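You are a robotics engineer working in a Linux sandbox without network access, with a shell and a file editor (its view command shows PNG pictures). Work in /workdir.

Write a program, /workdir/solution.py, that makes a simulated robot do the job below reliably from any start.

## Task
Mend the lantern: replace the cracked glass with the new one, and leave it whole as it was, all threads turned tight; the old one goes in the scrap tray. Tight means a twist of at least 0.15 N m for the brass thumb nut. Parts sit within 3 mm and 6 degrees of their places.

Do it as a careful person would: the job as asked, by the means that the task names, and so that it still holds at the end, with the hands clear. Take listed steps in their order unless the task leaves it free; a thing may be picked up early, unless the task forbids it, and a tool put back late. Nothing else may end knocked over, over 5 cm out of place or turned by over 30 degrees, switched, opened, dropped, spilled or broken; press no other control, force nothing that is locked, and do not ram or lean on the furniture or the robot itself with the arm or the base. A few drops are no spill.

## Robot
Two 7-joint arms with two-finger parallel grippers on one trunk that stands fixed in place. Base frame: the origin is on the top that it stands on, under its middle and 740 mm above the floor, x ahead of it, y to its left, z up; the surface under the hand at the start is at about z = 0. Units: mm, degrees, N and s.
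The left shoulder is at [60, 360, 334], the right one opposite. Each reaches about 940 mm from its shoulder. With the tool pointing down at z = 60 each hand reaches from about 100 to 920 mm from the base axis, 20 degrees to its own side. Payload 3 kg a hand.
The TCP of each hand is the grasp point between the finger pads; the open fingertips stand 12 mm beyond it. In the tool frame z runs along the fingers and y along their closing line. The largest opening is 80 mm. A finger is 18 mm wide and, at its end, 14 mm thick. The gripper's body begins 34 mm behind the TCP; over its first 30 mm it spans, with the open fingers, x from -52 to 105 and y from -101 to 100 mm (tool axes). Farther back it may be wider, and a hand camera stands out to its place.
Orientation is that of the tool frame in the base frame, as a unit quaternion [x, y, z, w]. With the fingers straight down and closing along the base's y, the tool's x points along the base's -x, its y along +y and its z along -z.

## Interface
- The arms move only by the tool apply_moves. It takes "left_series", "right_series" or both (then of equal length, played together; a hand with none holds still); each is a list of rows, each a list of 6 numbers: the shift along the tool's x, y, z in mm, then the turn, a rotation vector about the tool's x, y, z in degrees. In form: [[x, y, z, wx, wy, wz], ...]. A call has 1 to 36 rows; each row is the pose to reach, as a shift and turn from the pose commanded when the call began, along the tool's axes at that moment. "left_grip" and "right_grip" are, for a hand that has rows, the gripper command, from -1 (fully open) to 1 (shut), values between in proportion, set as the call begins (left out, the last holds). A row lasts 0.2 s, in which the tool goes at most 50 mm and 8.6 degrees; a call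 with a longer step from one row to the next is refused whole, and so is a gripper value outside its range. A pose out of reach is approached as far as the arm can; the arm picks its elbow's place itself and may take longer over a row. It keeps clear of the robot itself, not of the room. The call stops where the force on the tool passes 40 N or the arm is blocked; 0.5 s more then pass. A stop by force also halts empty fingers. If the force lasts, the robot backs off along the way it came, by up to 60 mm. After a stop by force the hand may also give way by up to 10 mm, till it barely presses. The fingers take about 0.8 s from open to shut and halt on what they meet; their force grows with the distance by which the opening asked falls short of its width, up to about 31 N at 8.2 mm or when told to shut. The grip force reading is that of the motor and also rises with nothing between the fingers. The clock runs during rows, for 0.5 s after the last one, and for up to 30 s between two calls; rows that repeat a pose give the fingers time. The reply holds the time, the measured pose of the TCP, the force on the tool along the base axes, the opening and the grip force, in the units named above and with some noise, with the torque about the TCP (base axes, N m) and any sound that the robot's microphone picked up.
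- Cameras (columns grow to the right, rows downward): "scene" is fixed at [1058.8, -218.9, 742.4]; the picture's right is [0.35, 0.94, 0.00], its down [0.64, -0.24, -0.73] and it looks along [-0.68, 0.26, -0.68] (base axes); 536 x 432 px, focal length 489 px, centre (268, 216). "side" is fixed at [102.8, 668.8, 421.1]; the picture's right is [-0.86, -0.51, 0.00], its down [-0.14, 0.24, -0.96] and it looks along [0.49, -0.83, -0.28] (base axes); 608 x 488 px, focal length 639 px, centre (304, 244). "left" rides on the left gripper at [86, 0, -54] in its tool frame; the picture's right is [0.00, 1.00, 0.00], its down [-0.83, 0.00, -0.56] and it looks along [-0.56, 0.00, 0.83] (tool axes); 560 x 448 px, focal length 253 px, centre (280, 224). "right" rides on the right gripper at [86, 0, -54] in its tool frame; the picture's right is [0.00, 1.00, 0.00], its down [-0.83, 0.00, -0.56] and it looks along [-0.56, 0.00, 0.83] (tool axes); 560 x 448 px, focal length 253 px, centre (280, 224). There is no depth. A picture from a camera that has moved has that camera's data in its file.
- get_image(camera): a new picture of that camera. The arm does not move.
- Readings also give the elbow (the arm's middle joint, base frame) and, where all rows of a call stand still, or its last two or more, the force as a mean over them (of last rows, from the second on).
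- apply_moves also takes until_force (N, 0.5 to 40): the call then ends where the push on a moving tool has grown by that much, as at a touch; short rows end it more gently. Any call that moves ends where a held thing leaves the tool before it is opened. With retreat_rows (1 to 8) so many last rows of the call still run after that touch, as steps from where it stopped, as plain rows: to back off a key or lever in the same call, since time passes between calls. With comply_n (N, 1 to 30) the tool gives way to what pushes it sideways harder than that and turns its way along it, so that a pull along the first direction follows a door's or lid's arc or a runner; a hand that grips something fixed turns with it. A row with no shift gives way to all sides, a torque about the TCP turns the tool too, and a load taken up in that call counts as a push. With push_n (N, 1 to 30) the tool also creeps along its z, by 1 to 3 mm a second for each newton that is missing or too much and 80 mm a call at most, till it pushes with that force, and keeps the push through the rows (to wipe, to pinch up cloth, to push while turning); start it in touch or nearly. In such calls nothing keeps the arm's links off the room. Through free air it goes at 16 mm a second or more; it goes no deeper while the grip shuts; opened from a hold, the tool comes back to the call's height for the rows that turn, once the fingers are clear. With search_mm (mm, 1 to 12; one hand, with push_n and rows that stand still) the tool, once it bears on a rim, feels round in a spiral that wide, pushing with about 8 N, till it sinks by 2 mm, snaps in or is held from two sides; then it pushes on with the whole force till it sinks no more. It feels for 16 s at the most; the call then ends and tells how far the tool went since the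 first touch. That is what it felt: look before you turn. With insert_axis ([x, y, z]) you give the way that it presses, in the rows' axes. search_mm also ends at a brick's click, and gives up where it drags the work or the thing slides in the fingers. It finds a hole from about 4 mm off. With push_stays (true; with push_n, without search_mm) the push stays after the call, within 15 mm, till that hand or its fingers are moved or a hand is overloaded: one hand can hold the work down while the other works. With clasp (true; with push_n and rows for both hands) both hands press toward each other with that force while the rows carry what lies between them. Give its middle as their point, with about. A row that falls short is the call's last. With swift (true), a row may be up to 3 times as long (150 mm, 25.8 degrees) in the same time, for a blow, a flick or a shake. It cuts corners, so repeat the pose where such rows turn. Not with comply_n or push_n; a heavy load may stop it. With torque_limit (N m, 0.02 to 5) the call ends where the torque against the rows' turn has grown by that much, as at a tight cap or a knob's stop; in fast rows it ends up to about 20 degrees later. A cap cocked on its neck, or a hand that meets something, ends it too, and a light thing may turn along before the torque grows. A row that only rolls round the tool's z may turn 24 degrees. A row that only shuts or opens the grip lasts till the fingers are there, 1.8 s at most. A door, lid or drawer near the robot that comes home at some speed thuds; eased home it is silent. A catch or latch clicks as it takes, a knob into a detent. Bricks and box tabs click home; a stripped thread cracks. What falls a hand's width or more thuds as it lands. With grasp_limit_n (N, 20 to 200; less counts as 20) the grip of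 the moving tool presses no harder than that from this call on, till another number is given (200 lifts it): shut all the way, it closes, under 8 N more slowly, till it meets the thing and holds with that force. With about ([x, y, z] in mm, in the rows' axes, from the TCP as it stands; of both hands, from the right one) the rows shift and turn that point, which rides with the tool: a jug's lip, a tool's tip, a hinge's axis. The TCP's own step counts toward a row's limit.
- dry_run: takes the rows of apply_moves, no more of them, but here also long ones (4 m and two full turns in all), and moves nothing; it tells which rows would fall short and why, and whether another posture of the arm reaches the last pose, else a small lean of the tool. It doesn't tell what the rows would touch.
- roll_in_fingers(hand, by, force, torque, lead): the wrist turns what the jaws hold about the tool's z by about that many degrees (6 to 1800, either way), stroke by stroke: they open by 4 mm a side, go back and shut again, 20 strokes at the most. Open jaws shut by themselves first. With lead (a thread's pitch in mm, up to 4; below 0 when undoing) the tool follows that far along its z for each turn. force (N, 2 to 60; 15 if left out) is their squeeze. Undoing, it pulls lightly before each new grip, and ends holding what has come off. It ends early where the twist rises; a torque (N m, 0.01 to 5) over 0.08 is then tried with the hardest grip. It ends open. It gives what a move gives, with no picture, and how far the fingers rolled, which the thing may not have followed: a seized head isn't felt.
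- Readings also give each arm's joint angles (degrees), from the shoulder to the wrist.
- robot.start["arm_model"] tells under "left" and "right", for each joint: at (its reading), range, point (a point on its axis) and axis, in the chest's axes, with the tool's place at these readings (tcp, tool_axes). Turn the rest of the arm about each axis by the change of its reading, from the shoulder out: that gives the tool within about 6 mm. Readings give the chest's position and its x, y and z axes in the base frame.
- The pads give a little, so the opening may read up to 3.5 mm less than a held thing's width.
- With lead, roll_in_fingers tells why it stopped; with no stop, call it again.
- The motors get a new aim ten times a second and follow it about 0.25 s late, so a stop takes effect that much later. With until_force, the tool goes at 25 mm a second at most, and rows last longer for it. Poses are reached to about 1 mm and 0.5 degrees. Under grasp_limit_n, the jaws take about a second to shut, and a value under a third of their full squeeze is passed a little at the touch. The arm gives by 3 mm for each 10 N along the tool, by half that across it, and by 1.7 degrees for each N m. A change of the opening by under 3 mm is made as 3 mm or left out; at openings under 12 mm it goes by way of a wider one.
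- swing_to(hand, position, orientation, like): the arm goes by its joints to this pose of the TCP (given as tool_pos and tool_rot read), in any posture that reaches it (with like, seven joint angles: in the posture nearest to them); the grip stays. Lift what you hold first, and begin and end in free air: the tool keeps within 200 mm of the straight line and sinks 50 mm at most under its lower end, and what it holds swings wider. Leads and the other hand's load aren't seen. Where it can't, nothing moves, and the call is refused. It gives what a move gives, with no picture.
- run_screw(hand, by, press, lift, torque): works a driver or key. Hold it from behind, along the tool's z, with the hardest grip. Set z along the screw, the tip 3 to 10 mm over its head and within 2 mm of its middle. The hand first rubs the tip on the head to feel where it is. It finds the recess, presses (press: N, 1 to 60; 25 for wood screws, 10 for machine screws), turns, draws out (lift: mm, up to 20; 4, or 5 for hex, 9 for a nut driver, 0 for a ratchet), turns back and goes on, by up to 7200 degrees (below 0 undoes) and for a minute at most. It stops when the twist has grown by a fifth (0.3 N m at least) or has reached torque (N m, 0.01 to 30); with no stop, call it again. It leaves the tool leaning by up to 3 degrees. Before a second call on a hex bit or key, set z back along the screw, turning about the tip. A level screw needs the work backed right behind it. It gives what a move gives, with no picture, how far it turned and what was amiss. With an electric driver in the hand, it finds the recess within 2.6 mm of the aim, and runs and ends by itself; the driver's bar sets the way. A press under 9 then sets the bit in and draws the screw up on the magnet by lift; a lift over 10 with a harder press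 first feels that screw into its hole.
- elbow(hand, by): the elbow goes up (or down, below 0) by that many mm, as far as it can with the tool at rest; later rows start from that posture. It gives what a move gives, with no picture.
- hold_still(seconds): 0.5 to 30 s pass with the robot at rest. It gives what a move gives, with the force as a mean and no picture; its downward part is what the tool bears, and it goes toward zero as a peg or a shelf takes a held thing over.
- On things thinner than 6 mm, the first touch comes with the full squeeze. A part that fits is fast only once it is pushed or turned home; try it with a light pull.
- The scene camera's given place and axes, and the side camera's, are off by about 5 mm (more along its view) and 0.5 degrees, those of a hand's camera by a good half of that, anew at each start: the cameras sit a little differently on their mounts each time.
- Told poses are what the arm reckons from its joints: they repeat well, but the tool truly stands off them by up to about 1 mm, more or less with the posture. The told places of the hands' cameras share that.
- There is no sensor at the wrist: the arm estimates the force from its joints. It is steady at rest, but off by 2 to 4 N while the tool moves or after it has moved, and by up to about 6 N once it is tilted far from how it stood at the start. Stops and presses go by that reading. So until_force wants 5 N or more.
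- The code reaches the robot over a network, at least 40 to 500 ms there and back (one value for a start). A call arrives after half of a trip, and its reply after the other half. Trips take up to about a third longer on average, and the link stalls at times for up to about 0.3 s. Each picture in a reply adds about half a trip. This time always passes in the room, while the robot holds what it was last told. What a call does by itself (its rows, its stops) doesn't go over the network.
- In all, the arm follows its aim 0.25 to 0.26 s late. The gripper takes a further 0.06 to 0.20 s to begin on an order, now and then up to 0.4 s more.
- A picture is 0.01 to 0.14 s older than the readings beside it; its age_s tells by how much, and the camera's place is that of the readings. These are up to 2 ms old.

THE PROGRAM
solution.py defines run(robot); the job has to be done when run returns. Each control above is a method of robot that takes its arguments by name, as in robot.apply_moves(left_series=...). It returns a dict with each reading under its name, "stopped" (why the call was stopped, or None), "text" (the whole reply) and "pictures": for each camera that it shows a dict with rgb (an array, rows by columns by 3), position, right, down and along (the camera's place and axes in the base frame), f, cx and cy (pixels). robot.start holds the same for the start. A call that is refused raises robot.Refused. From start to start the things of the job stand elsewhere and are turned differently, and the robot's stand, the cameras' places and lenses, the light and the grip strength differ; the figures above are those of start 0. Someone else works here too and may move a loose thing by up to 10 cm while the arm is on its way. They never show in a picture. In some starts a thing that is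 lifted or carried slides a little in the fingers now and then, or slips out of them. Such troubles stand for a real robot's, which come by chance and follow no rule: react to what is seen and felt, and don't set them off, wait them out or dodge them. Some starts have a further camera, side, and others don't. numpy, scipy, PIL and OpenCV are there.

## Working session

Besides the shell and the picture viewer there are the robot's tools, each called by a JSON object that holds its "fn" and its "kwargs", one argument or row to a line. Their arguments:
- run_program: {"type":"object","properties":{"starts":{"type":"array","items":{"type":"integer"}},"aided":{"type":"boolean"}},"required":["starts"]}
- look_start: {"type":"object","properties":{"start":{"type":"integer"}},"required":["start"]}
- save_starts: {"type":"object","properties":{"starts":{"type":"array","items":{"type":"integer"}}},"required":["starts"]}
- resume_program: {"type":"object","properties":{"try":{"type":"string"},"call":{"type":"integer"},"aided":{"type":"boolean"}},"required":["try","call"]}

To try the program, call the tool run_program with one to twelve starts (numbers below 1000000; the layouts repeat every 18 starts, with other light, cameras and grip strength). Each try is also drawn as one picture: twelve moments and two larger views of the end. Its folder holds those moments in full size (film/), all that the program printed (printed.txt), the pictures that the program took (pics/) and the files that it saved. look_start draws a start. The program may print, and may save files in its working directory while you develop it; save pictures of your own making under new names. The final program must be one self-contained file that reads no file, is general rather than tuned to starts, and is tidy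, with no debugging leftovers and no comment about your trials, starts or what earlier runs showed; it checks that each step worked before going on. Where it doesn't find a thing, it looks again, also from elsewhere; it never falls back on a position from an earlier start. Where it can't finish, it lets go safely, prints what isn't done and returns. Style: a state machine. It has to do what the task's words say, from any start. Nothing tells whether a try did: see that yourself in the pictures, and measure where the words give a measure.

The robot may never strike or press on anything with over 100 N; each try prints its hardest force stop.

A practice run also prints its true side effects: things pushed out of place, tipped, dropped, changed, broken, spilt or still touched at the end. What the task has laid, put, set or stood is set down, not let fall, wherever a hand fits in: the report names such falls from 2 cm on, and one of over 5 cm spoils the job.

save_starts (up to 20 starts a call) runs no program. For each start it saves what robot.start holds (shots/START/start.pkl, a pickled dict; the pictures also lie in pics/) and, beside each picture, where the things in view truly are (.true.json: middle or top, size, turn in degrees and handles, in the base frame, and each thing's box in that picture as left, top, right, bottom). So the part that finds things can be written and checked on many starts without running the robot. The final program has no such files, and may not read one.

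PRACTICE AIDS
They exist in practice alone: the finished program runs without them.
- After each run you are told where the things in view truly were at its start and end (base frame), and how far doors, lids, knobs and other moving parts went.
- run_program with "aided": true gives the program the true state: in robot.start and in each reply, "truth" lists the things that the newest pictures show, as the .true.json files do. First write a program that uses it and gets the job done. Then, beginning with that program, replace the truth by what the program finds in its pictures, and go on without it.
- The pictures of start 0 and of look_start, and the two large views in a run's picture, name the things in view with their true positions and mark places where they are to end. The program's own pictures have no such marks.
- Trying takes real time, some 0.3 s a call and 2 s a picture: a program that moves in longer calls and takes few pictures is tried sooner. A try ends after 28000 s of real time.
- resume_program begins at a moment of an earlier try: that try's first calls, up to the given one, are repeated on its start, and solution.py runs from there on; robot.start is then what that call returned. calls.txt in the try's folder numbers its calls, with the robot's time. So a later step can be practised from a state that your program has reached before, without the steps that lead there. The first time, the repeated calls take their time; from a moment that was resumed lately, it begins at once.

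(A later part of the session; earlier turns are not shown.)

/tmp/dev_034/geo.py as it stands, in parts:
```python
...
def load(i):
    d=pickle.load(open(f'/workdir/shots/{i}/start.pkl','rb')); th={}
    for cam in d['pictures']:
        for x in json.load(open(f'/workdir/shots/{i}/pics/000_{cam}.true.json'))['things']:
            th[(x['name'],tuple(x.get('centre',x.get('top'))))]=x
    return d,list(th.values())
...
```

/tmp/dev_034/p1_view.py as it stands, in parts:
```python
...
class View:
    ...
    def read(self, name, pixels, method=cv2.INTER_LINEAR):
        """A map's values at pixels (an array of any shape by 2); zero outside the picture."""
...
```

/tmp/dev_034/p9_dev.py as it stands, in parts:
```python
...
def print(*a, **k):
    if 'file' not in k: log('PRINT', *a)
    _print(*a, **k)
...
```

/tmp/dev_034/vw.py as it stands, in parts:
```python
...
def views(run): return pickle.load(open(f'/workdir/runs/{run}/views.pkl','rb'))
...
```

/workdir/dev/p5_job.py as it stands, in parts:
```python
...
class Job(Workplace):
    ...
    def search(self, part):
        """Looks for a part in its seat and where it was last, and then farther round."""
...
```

```bash
cd /workdir; for s in 411 413; do echo == $s; grep -n -B7 -A1 "TWIST" runs/035_start$s/dev.txt | cut -c1-200; done
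```

```text
== 411
669-[667 t1052.3]     r 4  [423.  -65.9 151.3] y-10.4 tilt0.0 e8 F[-0.3, -1.6, 1.7] Tz-0.13 w31.9 g0.0  
670-[668 t1054.3]   fit NUT [119, 120] [423.2 -66.  131.6] y-225.8 t0.0 d[ 0.1  0.4 -0.5] s0.97 ok  thumb nut [624.0, -125.0, 6.0] y99.0 t0 | thumb nut [423.0, -66.0, 138.0] y16.0 t0
671-[669 t1054.3]     r 2  [423.  -65.9 151.4] y-10.7 tilt0.0 e8 F[-0.3, -1.5, 1.7] Tz-0.12 w31.9 g0.1  
672-[670 t1055.8]     r 1 {'right_grip': 1.0} [423.  -65.9 151.3] y-10.7 tilt0.0 e8 F[-0.5, -1.7, 1.7] Tz-0.11 w22.3 g32.1  
673-[671 t1057.3]     r 9 {'torque_limit': 0.25} [423.  -66.  151.3] y-26.9 tilt0.0 e7 F[0.8, -0.3, 1.3] Tz0.12 w22.3 g31.8 stopped in row 3 (right hand): the torque grew by the amount asked; the comm
674-[672 t1058.9]     r 5  [422.9 -66.  151.3] y-37.2 tilt0.0 e7 F[1.2, -1.3, 2.1] Tz-0.02 w22.3 g32.5  
675-[673 t1060.6]     r 1 {'right_grip': 0.19999999999999996} [422.9 -66.  151.2] y-37.2 tilt0.0 e7 F[1.5, -1.4, 2.1] Tz0.0 w32.3 g0.1  
676:[673 t1061.8] TWIST -0.02
677-[674 t1061.8]     r 1 {'right_grip': 0.19999999999999996} [422.9 -66.  151.2] y-37.2 tilt0.0 e7 F[1.4, -1.3, 2.1] Tz0.0 w32.3 g0.0  
--
690-[687 t1076.0]     r 2  [423.5 -65.4 151.1] y-10.8 tilt0.3 e8 F[1.9, -0.4, 1.6] Tz0.11 w31.9 g0.1  
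691-[688 t1077.6]     r 2  [423.6 -65.5 151. ] y-10.8 tilt0.2 e8 F[0.9, -0.5, 1.9] Tz0.04 w31.9 g0.0  
692-[689 t1078.7]     r 2  [422.5 -65.1 152. ] y-10.3 tilt0.4 e8 F[0.2, 0.9, 0.4] Tz-0.04 w31.9 g0.1  
693-[690 t1079.9]     r 1 {'right_grip': 1.0} [422.5 -65.2 151.9] y-10.3 tilt0.4 e8 F[0.2, 1.0, 0.5] Tz-0.01 w23.7 g32.0  
694-[691 t1081.0]     r 9 {'torque_limit': 0.25} [422.5 -65.2 151.9] y-12.4 tilt0.4 e8 F[-0.2, -0.2, 1.4] Tz-0.22 w23.9 g32.0 stopped in row 2 (right hand): the torque grew by the amount asked; the co
695-[692 t1082.1]     r 5  [422.3 -65.1 151.9] y-22.0 tilt0.4 e8 F[-1.4, 0.5, 1.4] Tz0.02 w23.7 g31.9  
696-[693 t1083.8]     r 1 {'right_grip': 0.19999999999999996} [422.3 -65.1 151.8] y-22.3 tilt0.4 e8 F[-1.3, -0.3, 1.5] Tz-0.07 w31.7 g0.0  
697:[693 t1085.0] TWIST 0.09
698-[694 t1085.0]     r 1 {'right_grip': 0.19999999999999996} [422.3 -65.1 151.9] y-22.3 tilt0.4 e8 F[-1.3, -0.2, 1.5] Tz-0.08 w31.7 g0.0  
--
702-[698 t1087.4]     r 2  [423.4 -65.5 151.9] y-10.8 tilt0.2 e8 F[0.1, -0.2, 3.5] Tz0.08 w31.7 g0.1  
703-[699 t1089.0]     r 2  [423.2 -65.6 150.6] y-10.3 tilt0.2 e8 F[-1.0, -0.2, 2.9] Tz0.14 w31.7 g0.1  
704-[700 t1090.1]     r 2  [423.3 -64.7 152.1] y-10.7 tilt0.3 e8 F[-0.9, -1.2, 0.6] Tz0.13 w31.7 g0.1  
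705-[701 t1091.3]     r 1 {'right_grip': 1.0} [423.2 -64.9 152. ] y-10.7 tilt0.4 e8 F[-1.8, -2.5, 0.5] Tz0.06 w23.5 g32.2  
706-[702 t1092.6]     r 9 {'torque_limit': 0.25} [423.3 -65.2 152.1] y-41.9 tilt0.3 e7 F[-0.4, -0.9, 2.1] Tz-0.17 w22.3 g32.3 stopped in row 6 (right hand): the torque grew by the amount asked; the co
707-[703 t1095.3]     r 5  [422.8 -64.7 152. ] y-51.0 tilt0.3 e7 F[0.8, -1.6, 2.3] Tz0.48 w22.7 g31.7  
708-[704 t1097.0]     r 1 {'right_grip': 0.19999999999999996} [422.8 -64.7 152. ] y-51.6 tilt0.3 e7 F[0.6, -1.5, 2.1] Tz0.13 w31.7 g0.2  
709:[704 t1098.2] TWIST 0.35
710-[704 t1098.2] PRINT A nut is tight: it bore 0.35 N m.
--
857-[851 t1322.6]     r 1 {'right_grip': 1.0} [ 498.8 -145.2  151.3] y-191.9 tilt0.2 e3 F[0.6, -2.0, 2.8] Tz0.1 w24.1 g32.1  
858-[852 t1323.7]     r 9 {'torque_limit': 0.25} [ 498.7 -145.3  151.1] y-261.9 tilt0.2 e0 F[0.7, 1.8, 1.5] Tz0.24 w24.1 g32.4  
859-[853 t1326.3]     r 4 {'right_grip': 0.19999999999999996} [ 498.5 -145.1  151. ] y-191.4 tilt0.1 e5 F[0.9, -0.1, 3.0] Tz0.02 w32.1 g0.0  
860-[854 t1328.0]     r 1 {'right_grip': 1.0} [ 498.5 -145.1  150.9] y-191.8 tilt0.2 e5 F[0.2, -0.5, 3.1] Tz-0.03 w23.3 g31.3  
861-[855 t1329.2]     r 9 {'torque_limit': 0.25} [ 498.6 -145.   150.7] y-251.4 tilt0.2 e3 F[2.0, 0.5, 2.6] Tz0.06 w22.7 g32.4 stopped in row 9 (right hand): the torque grew by the amount asked; the c
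862-[856 t1332.9]     r 5  [ 498.6 -145.   150.7] y-261.6 tilt0.2 e2 F[-0.5, -0.1, 1.3] Tz0.07 w22.7 g31.7  
863-[857 t1334.7]     r 1 {'right_grip': 0.19999999999999996} [ 498.6 -145.   150.7] y-261.6 tilt0.2 e2 F[-0.6, -0.1, 1.2] Tz0.07 w32.5 g0.1  
864:[857 t1335.9] TWIST 0.0
865-[858 t1335.9]     r 1 {'right_grip': 0.19999999999999996} [ 498.6 -145.   150.7] y-261.6 tilt0.2 e2 F[-0.5, -0.1, 1.2] Tz0.07 w32.5 g0.0  
--
1007-[1000 t1570.3]     r 4  [ 500.6 -145.1  152.2] y-191.4 tilt0.2 e12 F[0.9, -0.8, 1.2] Tz0.06 w32.3 g0.0  
1008-[1001 t1572.2]   fit NUT [179, 180] [ 500.4 -144.8  131.8] y-227.4 t0.0 d[ 0.3 -0.1  0.2] s0.94 ok  thumb nut [500.0, -145.0, 137.0] y122.0 t0 | thumb nut [424.0, -65.0, 137.0] y-67.0 t0
1009-[1002 t1572.2]     r 2  [ 500.2 -144.7  151.3] y-191.4 tilt0.2 e13 F[0.6, 0.4, -0.4] Tz0.05 w32.3 g0.0  
1010-[1003 t1573.7]     r 1 {'right_grip': 1.0} [ 500.3 -144.7  151.4] y-191.9 tilt0.2 e13 F[1.0, 0.7, -0.4] Tz0.08 w23.9 g32.8  
1011-[1004 t1575.1]     r 9 {'torque_limit': 0.25} [ 500.1 -144.7  151.4] y-204.3 tilt0.3 e12 F[0.2, -0.8, 0.7] Tz0.0 w23.7 g32.0 stopped in row 3 (right hand): the torque grew by the amount asked; th
1012-[1005 t1576.4]     r 5  [ 500.2 -144.8  151.3] y-214.4 tilt0.4 e11 F[0.3, -1.2, 1.6] Tz0.03 w22.9 g32.1  
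1013-[1006 t1578.1]     r 1 {'right_grip': 0.19999999999999996} [ 500.2 -144.8  151.3] y-214.4 tilt0.4 e11 F[0.0, -1.3, 1.6] Tz0.08 w31.7 g0.2  
1014:[1006 t1579.3] TWIST -0.05
1015-[1007 t1579.3]     r 1 {'right_grip': 0.19999999999999996} [ 500.2 -144.8  151.3] y-214.4 tilt0.3 e11 F[0.0, -1.4, 1.6] Tz0.08 w31.7 g0.0  
--
1017-[1009 t1580.2]     r 2  [ 500.3 -144.9  151.3] y-191.6 tilt0.2 e13 F[1.1, -1.1, 0.9] Tz-0.01 w31.7 g0.1  
1018-[1010 t1581.7]   fit NUT [181, 182] [ 500.5 -144.8  131.7] y-226.8 t0.0 d[ 0.1  0.  -0.2] s0.94 ok  thumb nut [500.0, -145.0, 137.0] y117.0 t0 | thumb nut [424.0, -65.0, 137.0] y-67.0 t0
1019-[1011 t1581.7]     r 2  [ 500.2 -144.8  151.3] y-191.4 tilt0.2 e13 F[1.3, -1.3, 1.0] Tz-0.02 w31.7 g0.1  
1020-[1012 t1583.3]     r 1 {'right_grip': 1.0} [ 500.3 -144.7  151.3] y-191.4 tilt0.3 e13 F[1.3, -1.4, 0.9] Tz-0.05 w23.7 g32.2  
1021-[1013 t1584.4]     r 9 {'torque_limit': 0.25} [ 500.4 -144.8  151.3] y-195.7 tilt0.3 e12 F[3.0, 0.7, 1.7] Tz0.12 w23.5 g32.0 stopped in row 2 (right hand): the torque grew by the amount asked; th
1022-[1014 t1585.5]     r 5  [ 500.3 -144.9  151.3] y-205.1 tilt0.2 e12 F[1.6, -0.6, 1.9] Tz0.38 w23.9 g31.7  
1023-[1015 t1587.3]     r 1 {'right_grip': 0.19999999999999996} [ 500.2 -144.9  151.2] y-205.7 tilt0.2 e12 F[1.6, -0.3, 1.8] Tz0.18 w31.9 g0.1  
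1024:[1015 t1588.4] TWIST 0.2
1025-[1015 t1588.4] PRINT A nut is tight: it bore 0.20 N m.
== 413
514-[527 t724.6]     r 6 {'torque_limit': 0.25} [271.1   0.2 151.8] y-54.8 tilt0.5 e-7 F[-0.7, 0.7, 0.2] Tz0.06 w22.7 g26.4  
515-[528 t726.5]     r 3 {'right_grip': 0.19999999999999996} [271.2   0.3 151.7] y-9.4 tilt0.5 e-7 F[-0.5, -0.2, 1.0] Tz0.07 w32.7 g0.0  
516-[529 t727.9]     r 1 {'right_grip': 1.0} [271.2   0.3 151.6] y-10.1 tilt0.4 e-7 F[-0.6, -0.1, 1.2] Tz0.14 w22.7 g26.3  
517-[530 t729.1]     r 6 {'torque_limit': 0.25} [271.1   0.2 151.5] y-54.8 tilt0.4 e-7 F[-0.5, 1.5, -1.3] Tz0.07 w22.7 g26.0  
518-[531 t731.7]     r 3 {'right_grip': 0.19999999999999996} [271.4   0.6 152. ] y-9.9 tilt0.5 e-7 F[-0.8, 0.0, 0.1] Tz0.02 w32.7 g0.1  
519-[532 t733.8]     r 1 {'right_grip': 1.0} [271.4   0.4 152. ] y-9.8 tilt0.5 e-7 F[-0.8, -0.9, 0.4] Tz0.03 w22.7 g26.4  
520-[533 t734.8]     r 6 {'torque_limit': 0.25} [271.4   0.3 151.9] y-54.8 tilt0.3 e-8 F[0.7, 0.2, -0.2] Tz0.3 w22.7 g26.4 stopped in row 6 (right hand): the torque grew by the amount asked; the comma
521:[533 t737.4] TWIST 0.0
522-[534 t737.4]     r 1 {'right_grip': 0.19999999999999996} [271.4   0.3 151.9] y-54.7 tilt0.3 e-8 F[0.9, 0.3, -0.2] Tz0.29 w32.7 g0.1  
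--
526-[538 t739.8]     r 2  [270.7  -0.2 151.8] y-9.6 tilt0.2 e-7 F[0.2, -0.7, 0.1] Tz0.11 w32.7 g0.0  
527-[539 t740.9]     r 2  [270.8  -0.2 151.8] y-10.3 tilt0.4 e-7 F[0.2, -0.3, 0.3] Tz-0.08 w32.7 g0.0  
528-[540 t741.9]     r 2  [270.9  -0.1 151.3] y-9.6 tilt0.2 e-7 F[0.3, -0.4, 0.0] Tz-0.01 w32.7 g0.1  
529-[541 t742.9]     r 1 {'right_grip': 1.0} [270.8   0.1 151.4] y-9.8 tilt0.2 e-7 F[0.2, 0.6, 0.4] Tz-0.03 w22.7 g25.9  
530-[542 t743.9]     r 6 {'torque_limit': 0.25} [270.8   0.2 151.4] y-23.0 tilt0.4 e-7 F[0.3, 0.3, 0.0] Tz0.15 w22.7 g25.7 stopped in row 3 (right hand): the torque grew by the amount asked; the comma
531-[543 t745.1]     r 5  [270.9   0.2 151.3] y-33.1 tilt0.2 e-7 F[-0.9, 0.0, 0.8] Tz-0.06 w22.7 g26.0  
532-[544 t746.8]     r 1 {'right_grip': 0.19999999999999996} [270.9   0.2 151.3] y-33.1 tilt0.2 e-7 F[-0.9, 0.0, 0.8] Tz-0.08 w32.7 g0.1  
533:[544 t747.7] TWIST 0.02
534-[545 t747.7]     r 1 {'right_grip': 0.19999999999999996} [270.9   0.2 151.3] y-33.1 tilt0.2 e-7 F[-0.8, 0.0, 0.9] Tz-0.08 w32.7 g0.0  
--
547-[558 t762.1]     r 1 {'right_grip': 1.0} [270.9   0.3 151.8] y-9.8 tilt0.2 e-8 F[-0.8, -1.2, 0.5] Tz0.03 w24.3 g25.5  
548-[559 t763.4]     r 6 {'torque_limit': 0.25} [270.9   0.4 151.7] y-54.7 tilt0.1 e-8 F[0.5, 0.1, 1.1] Tz0.2 w24.3 g26.3  
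549-[560 t766.0]     r 3 {'right_grip': 0.19999999999999996} [271.1   0.5 151.5] y-9.3 tilt0.2 e-7 F[-0.2, 1.1, 0.0] Tz0.02 w32.1 g0.1  
550-[561 t767.4]     r 1 {'right_grip': 1.0} [271.    0.3 152.3] y-9.5 tilt0.1 e-8 F[-0.1, 0.5, -0.2] Tz-0.07 w24.3 g26.0  
551-[562 t768.4]     r 6 {'torque_limit': 0.25} [271.    0.3 152.5] y-28.6 tilt0.3 e-8 F[-0.3, -0.8, -0.2] Tz-0.08 w24.0 g26.0 stopped in row 3 (right hand): the torque grew by the amount asked; the c
552-[563 t770.0]     r 5  [271.    0.3 152.5] y-38.2 tilt0.2 e-9 F[0.0, 0.7, -0.7] Tz0.05 w24.0 g26.0  
553-[564 t771.7]     r 1 {'right_grip': 0.19999999999999996} [271.    0.3 152.4] y-38.2 tilt0.2 e-9 F[-0.1, 0.5, -0.7] Tz0.23 w32.1 g0.0  
554:[564 t773.2] TWIST -0.18
555-[565 t773.2]     r 1 {'right_grip': 0.19999999999999996} [271.    0.3 152.5] y-38.2 tilt0.2 e-9 F[-0.2, 0.4, -0.7] Tz0.23 w32.1 g0.1  
--
603-[613 t838.4]     r 1 {'right_grip': 1.0} [270.5  -1.1 152. ] y-9.9 tilt0.3 e-9 F[0.7, 0.8, 0.1] Tz0.12 w22.4 g25.6  
604-[614 t839.4]     r 6 {'torque_limit': 0.25} [270.3  -1.3 151.6] y-55.2 tilt0.3 e-10 F[0.8, -0.5, 0.5] Tz0.06 w22.4 g25.8  
605-[615 t841.6]     r 3 {'right_grip': 0.19999999999999996} [270.4  -1.2 151.5] y-9.8 tilt0.2 e-8 F[0.5, -0.2, -0.2] Tz-0.02 w32.4 g0.0  
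606-[616 t843.1]     r 1 {'right_grip': 1.0} [270.4  -1.1 151.4] y-9.9 tilt0.2 e-8 F[0.6, 0.1, -0.2] Tz-0.01 w22.4 g25.6  
607-[617 t844.1]     r 6 {'torque_limit': 0.25} [270.4  -1.2 151.4] y-22.5 tilt0.2 e-9 F[0.1, 0.0, 0.3] Tz-0.03 w22.4 g25.6 stopped in row 3 (right hand): the torque grew by the amount asked; the comm
608-[618 t845.3]     r 5  [270.4  -1.3 151.4] y-32.5 tilt0.3 e-9 F[0.4, 0.2, 0.2] Tz0.14 w22.4 g26.0  
609-[619 t846.9]     r 1 {'right_grip': 0.19999999999999996} [270.4  -1.2 151.3] y-32.5 tilt0.3 e-9 F[0.5, 0.2, 0.2] Tz0.15 w32.4 g0.0  
610:[619 t847.9] TWIST -0.01
611-[620 t847.9]     r 1 {'right_grip': 0.19999999999999996} [270.4  -1.2 151.3] y-32.5 tilt0.3 e-9 F[0.6, 0.0, 0.3] Tz0.16 w32.4 g0.0  
--
669-[678 t915.7]     r 2  [269.1  -2.5 152. ] y-9.8 tilt0.2 e-10 F[0.1, 1.1, -0.1] Tz-0.01 w31.9 g0.0  
670-[679 t916.9]     r 2  [268.3  -2.6 152. ] y-9.8 tilt0.2 e-11 F[0.3, 0.9, 0.0] Tz0.14 w31.9 g0.1  
671-[680 t918.0]     r 2  [268.7  -3.4 150.9] y-9.9 tilt0.3 e-10 F[-0.2, 0.8, 0.5] Tz0.1 w31.9 g0.1  
672-[681 t918.9]     r 1 {'right_grip': 1.0} [268.4  -2.5 151. ] y-9.8 tilt0.4 e-10 F[-0.2, 2.3, 0.8] Tz0.1 w24.0 g26.3  
673-[682 t919.9]     r 6 {'torque_limit': 0.25} [268.6  -2.4 151. ] y-24.4 tilt0.5 e-10 F[0.5, -0.2, 0.8] Tz0.12 w24.0 g26.3 stopped in row 4 (right hand): the torque grew by the amount asked; the com
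674-[683 t921.2]     r 5  [268.4  -2.2 151. ] y-34.0 tilt0.5 e-10 F[0.2, 0.6, -0.3] Tz0.16 w23.2 g25.9  
675-[684 t922.8]     r 1 {'right_grip': 0.19999999999999996} [268.4  -2.2 150.9] y-34.0 tilt0.5 e-10 F[0.3, 0.2, -0.4] Tz0.16 w32.1 g0.1  
676:[684 t923.8] TWIST 0.0
677-[685 t923.8]     r 1 {'right_grip': 0.19999999999999996} [268.4  -2.2 151. ] y-34.0 tilt0.5 e-10 F[0.2, 0.2, -0.3] Tz0.16 w32.1 g0.0  
--
679-[687 t924.6]     r 3  [268.4  -2.1 150.8] y-9.6 tilt0.5 e-10 F[0.0, -1.2, 0.6] Tz0.12 w32.1 g0.1  
680-[688 t925.9]   fit NUT [105, 106] [268.5  -3.3 131.5] y-222.9 t0.0 d[-0.2 -0.6  0. ] s0.88 ok  thumb nut [430.0, 96.0, 6.0] y135.0 t0 | thumb nut [269.0, -3.0, 137.0] y69.0 t0
681-[689 t925.9]     r 2  [268.5  -3.5 151.6] y-9.5 tilt0.0 e-10 F[-0.1, -0.7, 0.3] Tz0.04 w32.1 g0.0  
682-[690 t927.1]     r 1 {'right_grip': 1.0} [268.5  -3.3 151.7] y-9.5 tilt0.0 e-10 F[-0.5, 0.5, 1.0] Tz0.05 w23.5 g25.9  
683-[691 t928.1]     r 6 {'torque_limit': 0.25} [268.6  -3.3 151.6] y-12.0 tilt0.2 e-11 F[-0.6, 0.2, 1.1] Tz-0.01 w23.2 g25.8 stopped in row 2 (right hand): the torque grew by the amount asked; the co
684-[692 t929.0]     r 5  [268.4  -3.2 151.6] y-21.5 tilt0.2 e-11 F[0.1, -0.7, 1.0] Tz0.33 w23.8 g25.9  
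685-[693 t930.6]     r 1 {'right_grip': 0.19999999999999996} [268.4  -3.2 151.5] y-22.0 tilt0.2 e-11 F[0.4, -0.1, 0.2] Tz0.11 w31.9 g0.0  
686:[693 t931.6] TWIST 0.22
687-[693 t931.6] PRINT A nut is tight: it bore 0.22 N m.
--
838-[836 t1135.2]     r 2  [348.9 -78.4 165.1] y-187.5 tilt0.2 e8 F[-1.0, -0.4, 0.1] Tz0.18 w37.8 g0.0  
839-[837 t1136.2]     r 2  [348.7 -78.5 166.2] y-187.0 tilt0.4 e8 F[-1.0, -0.6, -0.2] Tz0.14 w37.8 g0.0  
840-[838 t1137.2]     r 5 {'until_force': 7.0} [348.7 -78.5 152.3] y-187.0 tilt0.4 e6 F[-1.1, -0.9, -0.4] Tz0.06 w37.8 g0.1  
841-[839 t1138.8]     r 1 {'right_grip': 1.0} [348.7 -78.4 152.3] y-187.0 tilt0.5 e6 F[-0.8, -0.4, 0.0] Tz0.03 w24.0 g25.9  
842-[840 t1140.0]     r 9 {'torque_limit': 0.25} [348.8 -78.2 152.2] y-209.1 tilt0.3 e5 F[0.1, 0.2, -0.3] Tz0.15 w24.0 g26.0 stopped in row 4 (right hand): the torque grew by the amount asked; the com
843-[841 t1141.8]     r 5  [348.9 -78.1 152.2] y-219.2 tilt0.3 e4 F[-0.4, 0.4, 0.0] Tz0.1 w24.0 g26.1  
844-[842 t1143.4]     r 1 {'right_grip': 0.19999999999999996} [348.9 -78.1 152.2] y-219.2 tilt0.3 e4 F[-0.6, 0.4, -0.2] Tz0.09 w32.1 g0.0  
845:[842 t1144.5] TWIST 0.01
846-[843 t1144.5]     r 1 {'right_grip': 0.19999999999999996} [348.9 -78.1 152.2] y-219.2 tilt0.3 e4 F[-0.6, 0.3, 0.0] Tz0.09 w32.1 g0.0  
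--
868-[865 t1174.5]     r 2  [348.7 -79.3 151.3] y-187.3 tilt0.2 e1 F[-0.1, 0.8, -1.3] Tz0.17 w32.7 g0.1  
869-[866 t1175.7]     r 2  [349.3 -79.2 151. ] y-187.3 tilt0.5 e1 F[-0.6, 1.0, -1.2] Tz0.12 w32.7 g0.0  
870-[867 t1176.7]     r 2  [349.5 -79.1 152.3] y-187.5 tilt0.2 e0 F[-0.9, 1.0, -1.4] Tz0.08 w32.7 g0.1  
871-[868 t1177.7]     r 1 {'right_grip': 1.0} [348.1 -78.4 152.2] y-187.5 tilt0.2 e0 F[-3.1, 2.2, -1.0] Tz-0.11 w24.3 g26.0  
872-[869 t1178.9]     r 9 {'torque_limit': 0.25} [348.2 -78.1 152.2] y-202.6 tilt0.2 e0 F[-2.7, 1.2, 0.2] Tz0.04 w24.3 g25.6 stopped in row 3 (right hand): the torque grew by the amount asked; the com
873-[870 t1180.2]     r 5  [348.3 -78.  152.1] y-212.6 tilt0.2 e-1 F[-0.3, 1.1, 0.3] Tz0.12 w24.3 g25.8  
874-[871 t1181.8]     r 1 {'right_grip': 0.19999999999999996} [348.3 -77.9 152.1] y-212.6 tilt0.2 e-1 F[-0.6, 1.1, 0.4] Tz0.1 w32.1 g0.0  
875:[871 t1183.3] TWIST 0.02
876-[872 t1183.3]     r 1 {'right_grip': 0.19999999999999996} [348.3 -77.9 152.1] y-212.6 tilt0.2 e-1 F[-0.6, 1.1, 0.4] Tz0.1 w32.1 g0.1  
--
925-[921 t1252.0]     r 1 {'right_grip': 1.0} [348.8 -79.5 151.7] y-187.2 tilt0.3 e-4 F[-0.1, -0.1, 0.2] Tz0.05 w23.2 g26.1  
926-[922 t1253.0]     r 9 {'torque_limit': 0.25} [349.  -79.3 151.5] y-257.3 tilt0.4 e-7 F[0.6, 0.4, 0.4] Tz0.09 w22.7 g25.8  
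927-[923 t1255.8]     r 4 {'right_grip': 0.19999999999999996} [348.7 -79.1 151.3] y-186.9 tilt0.1 e-5 F[-0.8, 1.4, 0.1] Tz0.15 w32.7 g0.2  
928-[924 t1257.5]     r 1 {'right_grip': 1.0} [348.4 -79.5 151.2] y-187.1 tilt0.1 e-5 F[-1.0, 0.4, 0.1] Tz0.05 w24.3 g25.8  
929-[925 t1258.5]     r 9 {'torque_limit': 0.25} [348.6 -79.  150.9] y-235.0 tilt0.2 e-6 F[0.3, 0.1, 0.0] Tz0.1 w24.3 g25.5 stopped in row 7 (right hand): the torque grew by the amount asked; the comm
930-[926 t1261.0]     r 5  [348.7 -78.9 150.9] y-244.8 tilt0.3 e-6 F[0.0, -0.2, 0.1] Tz0.14 w24.3 g25.9  
931-[927 t1262.6]     r 1 {'right_grip': 0.19999999999999996} [348.7 -78.9 150.9] y-244.8 tilt0.3 e-6 F[-0.3, 0.1, -0.1] Tz0.1 w32.1 g0.2  
932:[927 t1263.6] TWIST 0.04
933-[928 t1263.6]     r 1 {'right_grip': 0.19999999999999996} [348.7 -78.9 150.9] y-244.8 tilt0.3 e-6 F[-0.3, 0.0, -0.2] Tz0.11 w32.1 g0.0  
--
956-[951 t1293.3]     r 2  [348.2 -80.6 151.7] y-187.3 tilt0.2 e-6 F[-0.2, 0.4, 0.8] Tz0.08 w32.1 g0.1  
957-[952 t1294.3]     r 2  [349.1 -81.1 151.5] y-187.2 tilt0.6 e-5 F[0.2, 0.6, 0.3] Tz-0.12 w32.1 g0.1  
958-[953 t1295.3]     r 1 {'right_grip': 1.0} [349.2 -80.9 151.8] y-187.2 tilt0.5 e-5 F[-0.1, 1.5, 1.1] Tz-0.05 w22.7 g25.8  
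959-[954 t1296.3]     r 9 {'torque_limit': 0.25} [349.1 -80.9 151.8] y-257.7 tilt0.2 e-7 F[0.0, -0.2, 0.3] Tz-0.09 w22.4 g26.1  
960-[955 t1299.9]     r 4 {'right_grip': 0.19999999999999996} [349.3 -81.  151.5] y-187.0 tilt0.5 e-5 F[-0.3, -0.3, 0.4] Tz-0.06 w32.4 g0.0  
961-[956 t1301.7]     r 1 {'right_grip': 1.0} [349.  -80.9 151.4] y-187.2 tilt0.4 e-6 F[-0.8, 0.7, 0.5] Tz-0.03 w24.0 g25.8  
962-[957 t1302.7]     r 9 {'torque_limit': 0.25} [349.1 -80.9 151.4] y-254.6 tilt0.0 e-7 F[-0.3, 1.0, -0.1] Tz0.11 w24.0 g26.0 stopped in row 9 (right hand): the torque grew by the amount asked; the c
963:[957 t1306.3] TWIST 0.0
964-[958 t1306.3]     r 1 {'right_grip': 0.19999999999999996} [349.1 -80.9 151.4] y-254.5 tilt0.0 e-7 F[0.1, 1.1, -0.3] Tz0.14 w31.9 g0.1  
--
1004-[998 t1357.3]     r 2  [348.4 -82.1 150.8] y-187.5 tilt0.2 e-6 F[-0.2, 0.4, 0.4] Tz0.08 w31.9 g0.0  
1005-[999 t1358.4]     r 2  [348.3 -82.2 151.9] y-187.5 tilt0.2 e-6 F[-0.2, 0.8, 0.4] Tz0.04 w31.9 g0.1  
1006-[1000 t1359.5]     r 2  [348.3 -82.1 151.8] y-187.5 tilt0.5 e-6 F[-0.1, 0.8, 0.2] Tz0.03 w31.9 g0.1  
1007-[1001 t1360.5]     r 1 {'right_grip': 1.0} [348.3 -82.  151.9] y-187.5 tilt0.5 e-6 F[0.1, 1.5, 0.5] Tz-0.06 w23.0 g26.0  
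1008-[1002 t1361.7]     r 9 {'torque_limit': 0.25} [348.4 -81.8 151.7] y-239.0 tilt0.4 e-8 F[0.0, 0.2, 0.1] Tz-0.06 w22.4 g26.1 stopped in row 8 (right hand): the torque grew by the amount asked; the 
1009-[1003 t1365.0]     r 5  [348.4 -81.8 151.7] y-249.4 tilt0.4 e-8 F[0.1, 0.3, 0.0] Tz-0.01 w22.4 g26.0  
1010-[1004 t1366.6]     r 1 {'right_grip': 0.19999999999999996} [348.4 -81.8 151.6] y-249.4 tilt0.4 e-8 F[0.3, 0.0, -0.4] Tz0.0 w32.4 g0.1  
1011:[1004 t1367.6] TWIST -0.01
1012-[1005 t1367.6]     r 1 {'right_grip': 0.19999999999999996} [348.4 -81.8 151.7] y-249.4 tilt0.4 e-8 F[0.4, -0.1, -0.3] Tz-0.01 w32.4 g0.0  
--
1016-[1009 t1369.9]     r 2  [347.7 -81.7 151.6] y-187.6 tilt0.3 e-6 F[-0.3, -0.1, 0.0] Tz0.09 w32.4 g0.1  
1017-[1010 t1371.2]     r 2  [348.7 -82.8 151.7] y-187.6 tilt0.2 e-6 F[-0.3, 0.3, -0.2] Tz0.12 w32.4 g0.0  
1018-[1011 t1372.2]     r 2  [347.8 -82.9 151.5] y-187.1 tilt0.2 e-7 F[-0.3, 0.5, -0.5] Tz0.08 w32.4 g0.1  
1019-[1012 t1373.2]     r 1 {'right_grip': 1.0} [347.8 -82.6 151.6] y-187.0 tilt0.4 e-6 F[-0.7, 1.6, 0.2] Tz-0.04 w24.0 g26.2  
1020-[1013 t1374.2]     r 9 {'torque_limit': 0.25} [347.9 -82.1 151.6] y-242.8 tilt0.3 e-8 F[-0.5, -0.3, 0.1] Tz0.11 w24.0 g25.7 stopped in row 8 (right hand): the torque grew by the amount asked; the
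1021-[1014 t1377.3]     r 5  [348.  -82.  151.6] y-253.0 tilt0.4 e-9 F[-0.4, -0.2, 0.1] Tz-0.13 w24.0 g26.2  
1022-[1015 t1379.0]     r 1 {'right_grip': 0.19999999999999996} [348.  -82.  151.5] y-253.0 tilt0.4 e-9 F[-0.4, -0.5, 0.0] Tz-0.11 w31.9 g0.0  
1023:[1015 t1380.5] TWIST -0.02
1024-[1016 t1380.5]     r 1 {'right_grip': 0.19999999999999996} [348.  -82.  151.6] y-253.0 tilt0.4 e-9 F[-0.4, -0.4, 0.2] Tz-0.11 w31.9 g0.0  
--
1035-[1027 t1391.6]     r 4  [347.9 -83.3 151.6] y-187.2 tilt0.1 e-7 F[-0.8, 0.5, -0.9] Tz0.16 w32.4 g0.0  
1036-[1028 t1393.1]   fit NUT [166, 167] [347.9 -84.2 131.5] y-225.1 t0.0 d[-0.3 -1.  -0.2] s0.88 ok  thumb nut [348.0, -84.0, 137.0] y82.0 t0 | thumb nut [272.0, -5.0, 137.0] y58.0 t0
1037-[1029 t1393.1]     r 2  [347.9 -84.1 151.3] y-187.5 tilt0.1 e-6 F[-0.4, 0.6, -0.8] Tz-0.01 w32.4 g0.0  
1038-[1030 t1394.3]     r 1 {'right_grip': 1.0} [347.9 -83.8 151.4] y-187.5 tilt0.1 e-6 F[0.1, 1.6, -0.7] Tz-0.08 w24.0 g25.6  
1039-[1031 t1395.5]     r 9 {'torque_limit': 0.25} [348.  -83.8 151.4] y-191.5 tilt0.2 e-7 F[-0.5, 0.5, 0.4] Tz0.05 w24.0 g26.1 stopped in row 2 (right hand): the torque grew by the amount asked; the 
1040-[1032 t1396.5]     r 5  [347.9 -83.8 151.4] y-201.3 tilt0.2 e-7 F[-0.3, 0.9, -0.5] Tz0.51 w24.0 g26.2  
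1041-[1033 t1398.1]     r 1 {'right_grip': 0.19999999999999996} [347.9 -83.8 151.3] y-201.3 tilt0.2 e-7 F[-0.5, 0.9, -0.7] Tz0.31 w32.1 g0.0  
1042:[1033 t1399.1] TWIST 0.2
1043-[1033 t1399.1] PRINT A nut is tight: it bore 0.20 N m.
```

```bash
cd /workdir; python3 - <<'E'
import glob,re
import numpy as np
allv=[];seqs=[]
for f in sorted(glob.glob('runs/0[23]*/dev.txt')):
    L=open(f).read().split('\n'); seq=[]; g=0
    for i,l in enumerate(L):
        m=re.search(r' g(\d\d\.\d)',l)
        if m and float(m[1])>20: g=float(m[1])
        if 'STATE' in l:
            if seq: seqs.append((f.split('/')[1],g,seq))
            seq=[]
        m=re.search(r'TWIST (-?[\d.]+)',l)
        if m: seq.append(float(m[1]))
print(len(seqs))
last=np.array([s[2][-1] for s in seqs]); pre=np.array([v for s in seqs for v in s[2][:-1] if v!=0.0])
print('last',np.histogram(last,np.arange(0.1,0.66,0.04)))
print('pre',np.histogram(pre,np.arange(-0.3,0.5,0.04)))
for s in seqs:
    if s[2][-1]<0.25 or any(abs(v)>0.12 for v in s[2][:-1]): print(s)
gs=np.array([s[1] for s in seqs])
for lo,hi in ((20,26),(26,29),(29,32),(32,40)):
    m=(gs>=lo)&(gs<hi); print(lo,hi,m.sum(),np.percentile(last[m],[0,10,50,90,100]) if m.any() else '')
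E
python3 - <<'E'
import pickle
V=pickle.load(open('/workdir/runs/035_start413/views.pkl','rb'))
for t in V[-1]['truth']: print(t)
E
grep -h "bore" runs/03[45]*/printed.txt | sort | uniq -c | head -40
```

```text
144
last (array([ 0,  1, 10, 12, 19, 19, 24, 22, 20,  9,  5,  1,  0,  1]), array([0.1 , 0.14, 0.18, 0.22, 0.26, 0.3 , 0.34, 0.38, 0.42, 0.46, 0.5 ,
       0.54, 0.58, 0.62, 0.66]))
pre (array([  0,   0,   0,   1,   1,   2,  20, 139,  63,   7,   3,  11,   7,
         0,   0,   0,   0,   0,   0]), array([-0.3 , -0.26, -0.22, -0.18, -0.14, -0.1 , -0.06, -0.02,  0.02,
        0.06,  0.1 ,  0.14,  0.18,  0.22,  0.26,  0.3 ,  0.34,  0.38,
        0.42,  0.46]))
('024_start42', 34.0, [-0.03, 0.0, 0.24])
('024_start48', 25.5, [0.0, 0.02, 0.01, 0.02, 0.0, -0.03, 0.21])
('025_start58', 27.8, [0.0, 0.24])
('025_start62', 31.0, [0.0, 0.01, 0.03, 0.02, 0.0, 0.22])
('026_start64', 37.4, [0.0, 0.02, 0.02, 0.01, 0.01, 0.02, -0.04, 0.16, 0.37])
('028_start140', 30.3, [0.01, 0.0, 0.0, 0.16, 0.19, 0.17, 0.18, 0.1, 0.12, 0.14])
('028_start141', 31.7, [0.0, 0.47, 0.41])
('028_start147', 29.0, [0.04, 0.21])
('028_start151', 31.1, [0.17, 0.25])
('028_start187', 29.6, [0.0, 0.0, 0.0, -0.03, 0.01, 0.0, 0.0, 0.01, 0.22])
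('030_start11', 41.1, [0.12, 0.18, 0.34])
('030_start13', 43.1, [0.0, 0.01, 0.0, 0.01, 0.02, 0.07, 0.24])
('030_start16', 36.9, [0.0, 0.0, 0.21])
('031_start205', 33.7, [0.01, -0.01, -0.01, 0.0, -0.02, 0.0, -0.01, -0.02, -0.01, -0.01, 0.0, 0.15, 0.14, 0.23])
('031_start214', 34.9, [-0.02, 0.02, 0.18, 0.52])
('031_start6', 35.2, [0.0, 0.0, 0.0, 0.16, 0.03, 0.19, 0.0, -0.02, 0.2])
('031_start7', 40.7, [-0.01, 0.0, 0.22])
('034_start247', 28.6, [0.01, 0.04, -0.01, 0.01, 0.16, 0.14, 0.15, 0.23])
('034_start251', 32.0, [-0.02, 0.17, 0.23])
('034_start256', 42.8, [0.02, 0.0, -0.01, 0.24])
('035_start411', 31.7, [0.0, -0.05, 0.2])
('035_start412', 41.7, [0.01, 0.0, 0.19, 0.03, 0.18, 0.33])
('035_start413', 25.9, [0.0, 0.02, -0.18, -0.01, 0.0, 0.22])
('035_start413', 26.2, [0.01, 0.02, 0.04, 0.0, -0.01, -0.02, 0.2])
20 26 3 [0.21  0.212 0.22  0.388 0.43 ]
26 29 17 [0.2   0.236 0.32  0.364 0.39 ]
29 32 26 [0.14  0.215 0.355 0.42  0.52 ]
32 40 64 [0.2   0.253 0.395 0.47  0.69 ]
{'name': 'glass', 'centre': [310.0, -45.0, 73.0], 'size': [56.0, 55.0, 110.0], 'yaw': -137.0, 'tilt': 0, 'foot_top_z': [18.0, 128.0]}
{'name': 'lantern roof', 'centre': [310.0, -44.0, 161.0], 'size': [140.0, 140.0, 65.0], 'yaw': 134.0, 'tilt': 0, 'foot_top_z': [128.0, 193.0]}
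{'name': 'brass thumb nut', 'centre': [348.0, -84.0, 137.0], 'size': [25.0, 25.0, 12.0], 'yaw': 70.0, 'tilt': 0, 'foot_top_z': [131.0, 143.0]}
{'name': 'brass thumb nut', 'centre': [272.0, -5.0, 137.0], 'size': [25.0, 25.0, 12.0], 'yaw': 58.0, 'tilt': 0, 'foot_top_z': [131.0, 143.0]}
{'name': 'cracked glass', 'centre': [443.0, -172.0, 59.0], 'size': [56.0, 55.0, 110.0], 'yaw': 28.0, 'tilt': 0, 'foot_top_z': [4.0, 114.0]}
{'name': 'lantern scrap', 'top': [451.0, -173.0, 4.0], 'size': [144.0, 124.0], 'yaw': 154.0}
{'name': 'leaflet', 'centre': [234.0, -270.0, 133.0], 'size': [420.0, 193.0, 265.0], 'yaw': 136.0, 'tilt': 0, 'foot_top_z': [0.0, 265.0]}
{'name': 'scrap tray', 'centre': [451.0, -173.0, 18.0], 'size': [150.0, 130.0, 35.0], 'yaw': 154.0, 'tilt': 0, 'foot_top_z': [0.0, 35.0]}
      2 A nut is tight: it bore 0.20 N m.
      1 A nut is tight: it bore 0.22 N m.
      2 A nut is tight: it bore 0.23 N m.
      1 A nut is tight: it bore 0.24 N m.
      1 A nut is tight: it bore 0.27 N m.
      2 A nut is tight: it bore 0.29 N m.
      4 A nut is tight: it bore 0.30 N m.
      1 A nut is tight: it bore 0.31 N m.
      1 A nut is tight: it bore 0.32 N m.
      1 A nut is tight: it bore 0.33 N m.
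      2 A nut is tight: it bore 0.34 N m.
      2 A nut is tight: it bore 0.35 N m.
      3 A nut is tight: it bore 0.36 N m.
      1 A nut is tight: it bore 0.37 N m.
      1 A nut is tight: it bore 0.39 N m.
      2 A nut is tight: it bore 0.40 N m.
      1 A nut is tight: it bore 0.41 N m.
      2 A nut is tight: it bore 0.42 N m.
      1 A nut is tight: it bore 0.43 N m.
      4 A nut is tight: it bore 0.45 N m.
      2 A nut is tight: it bore 0.46 N m.
      1 A nut is tight: it bore 0.48 N m.
```

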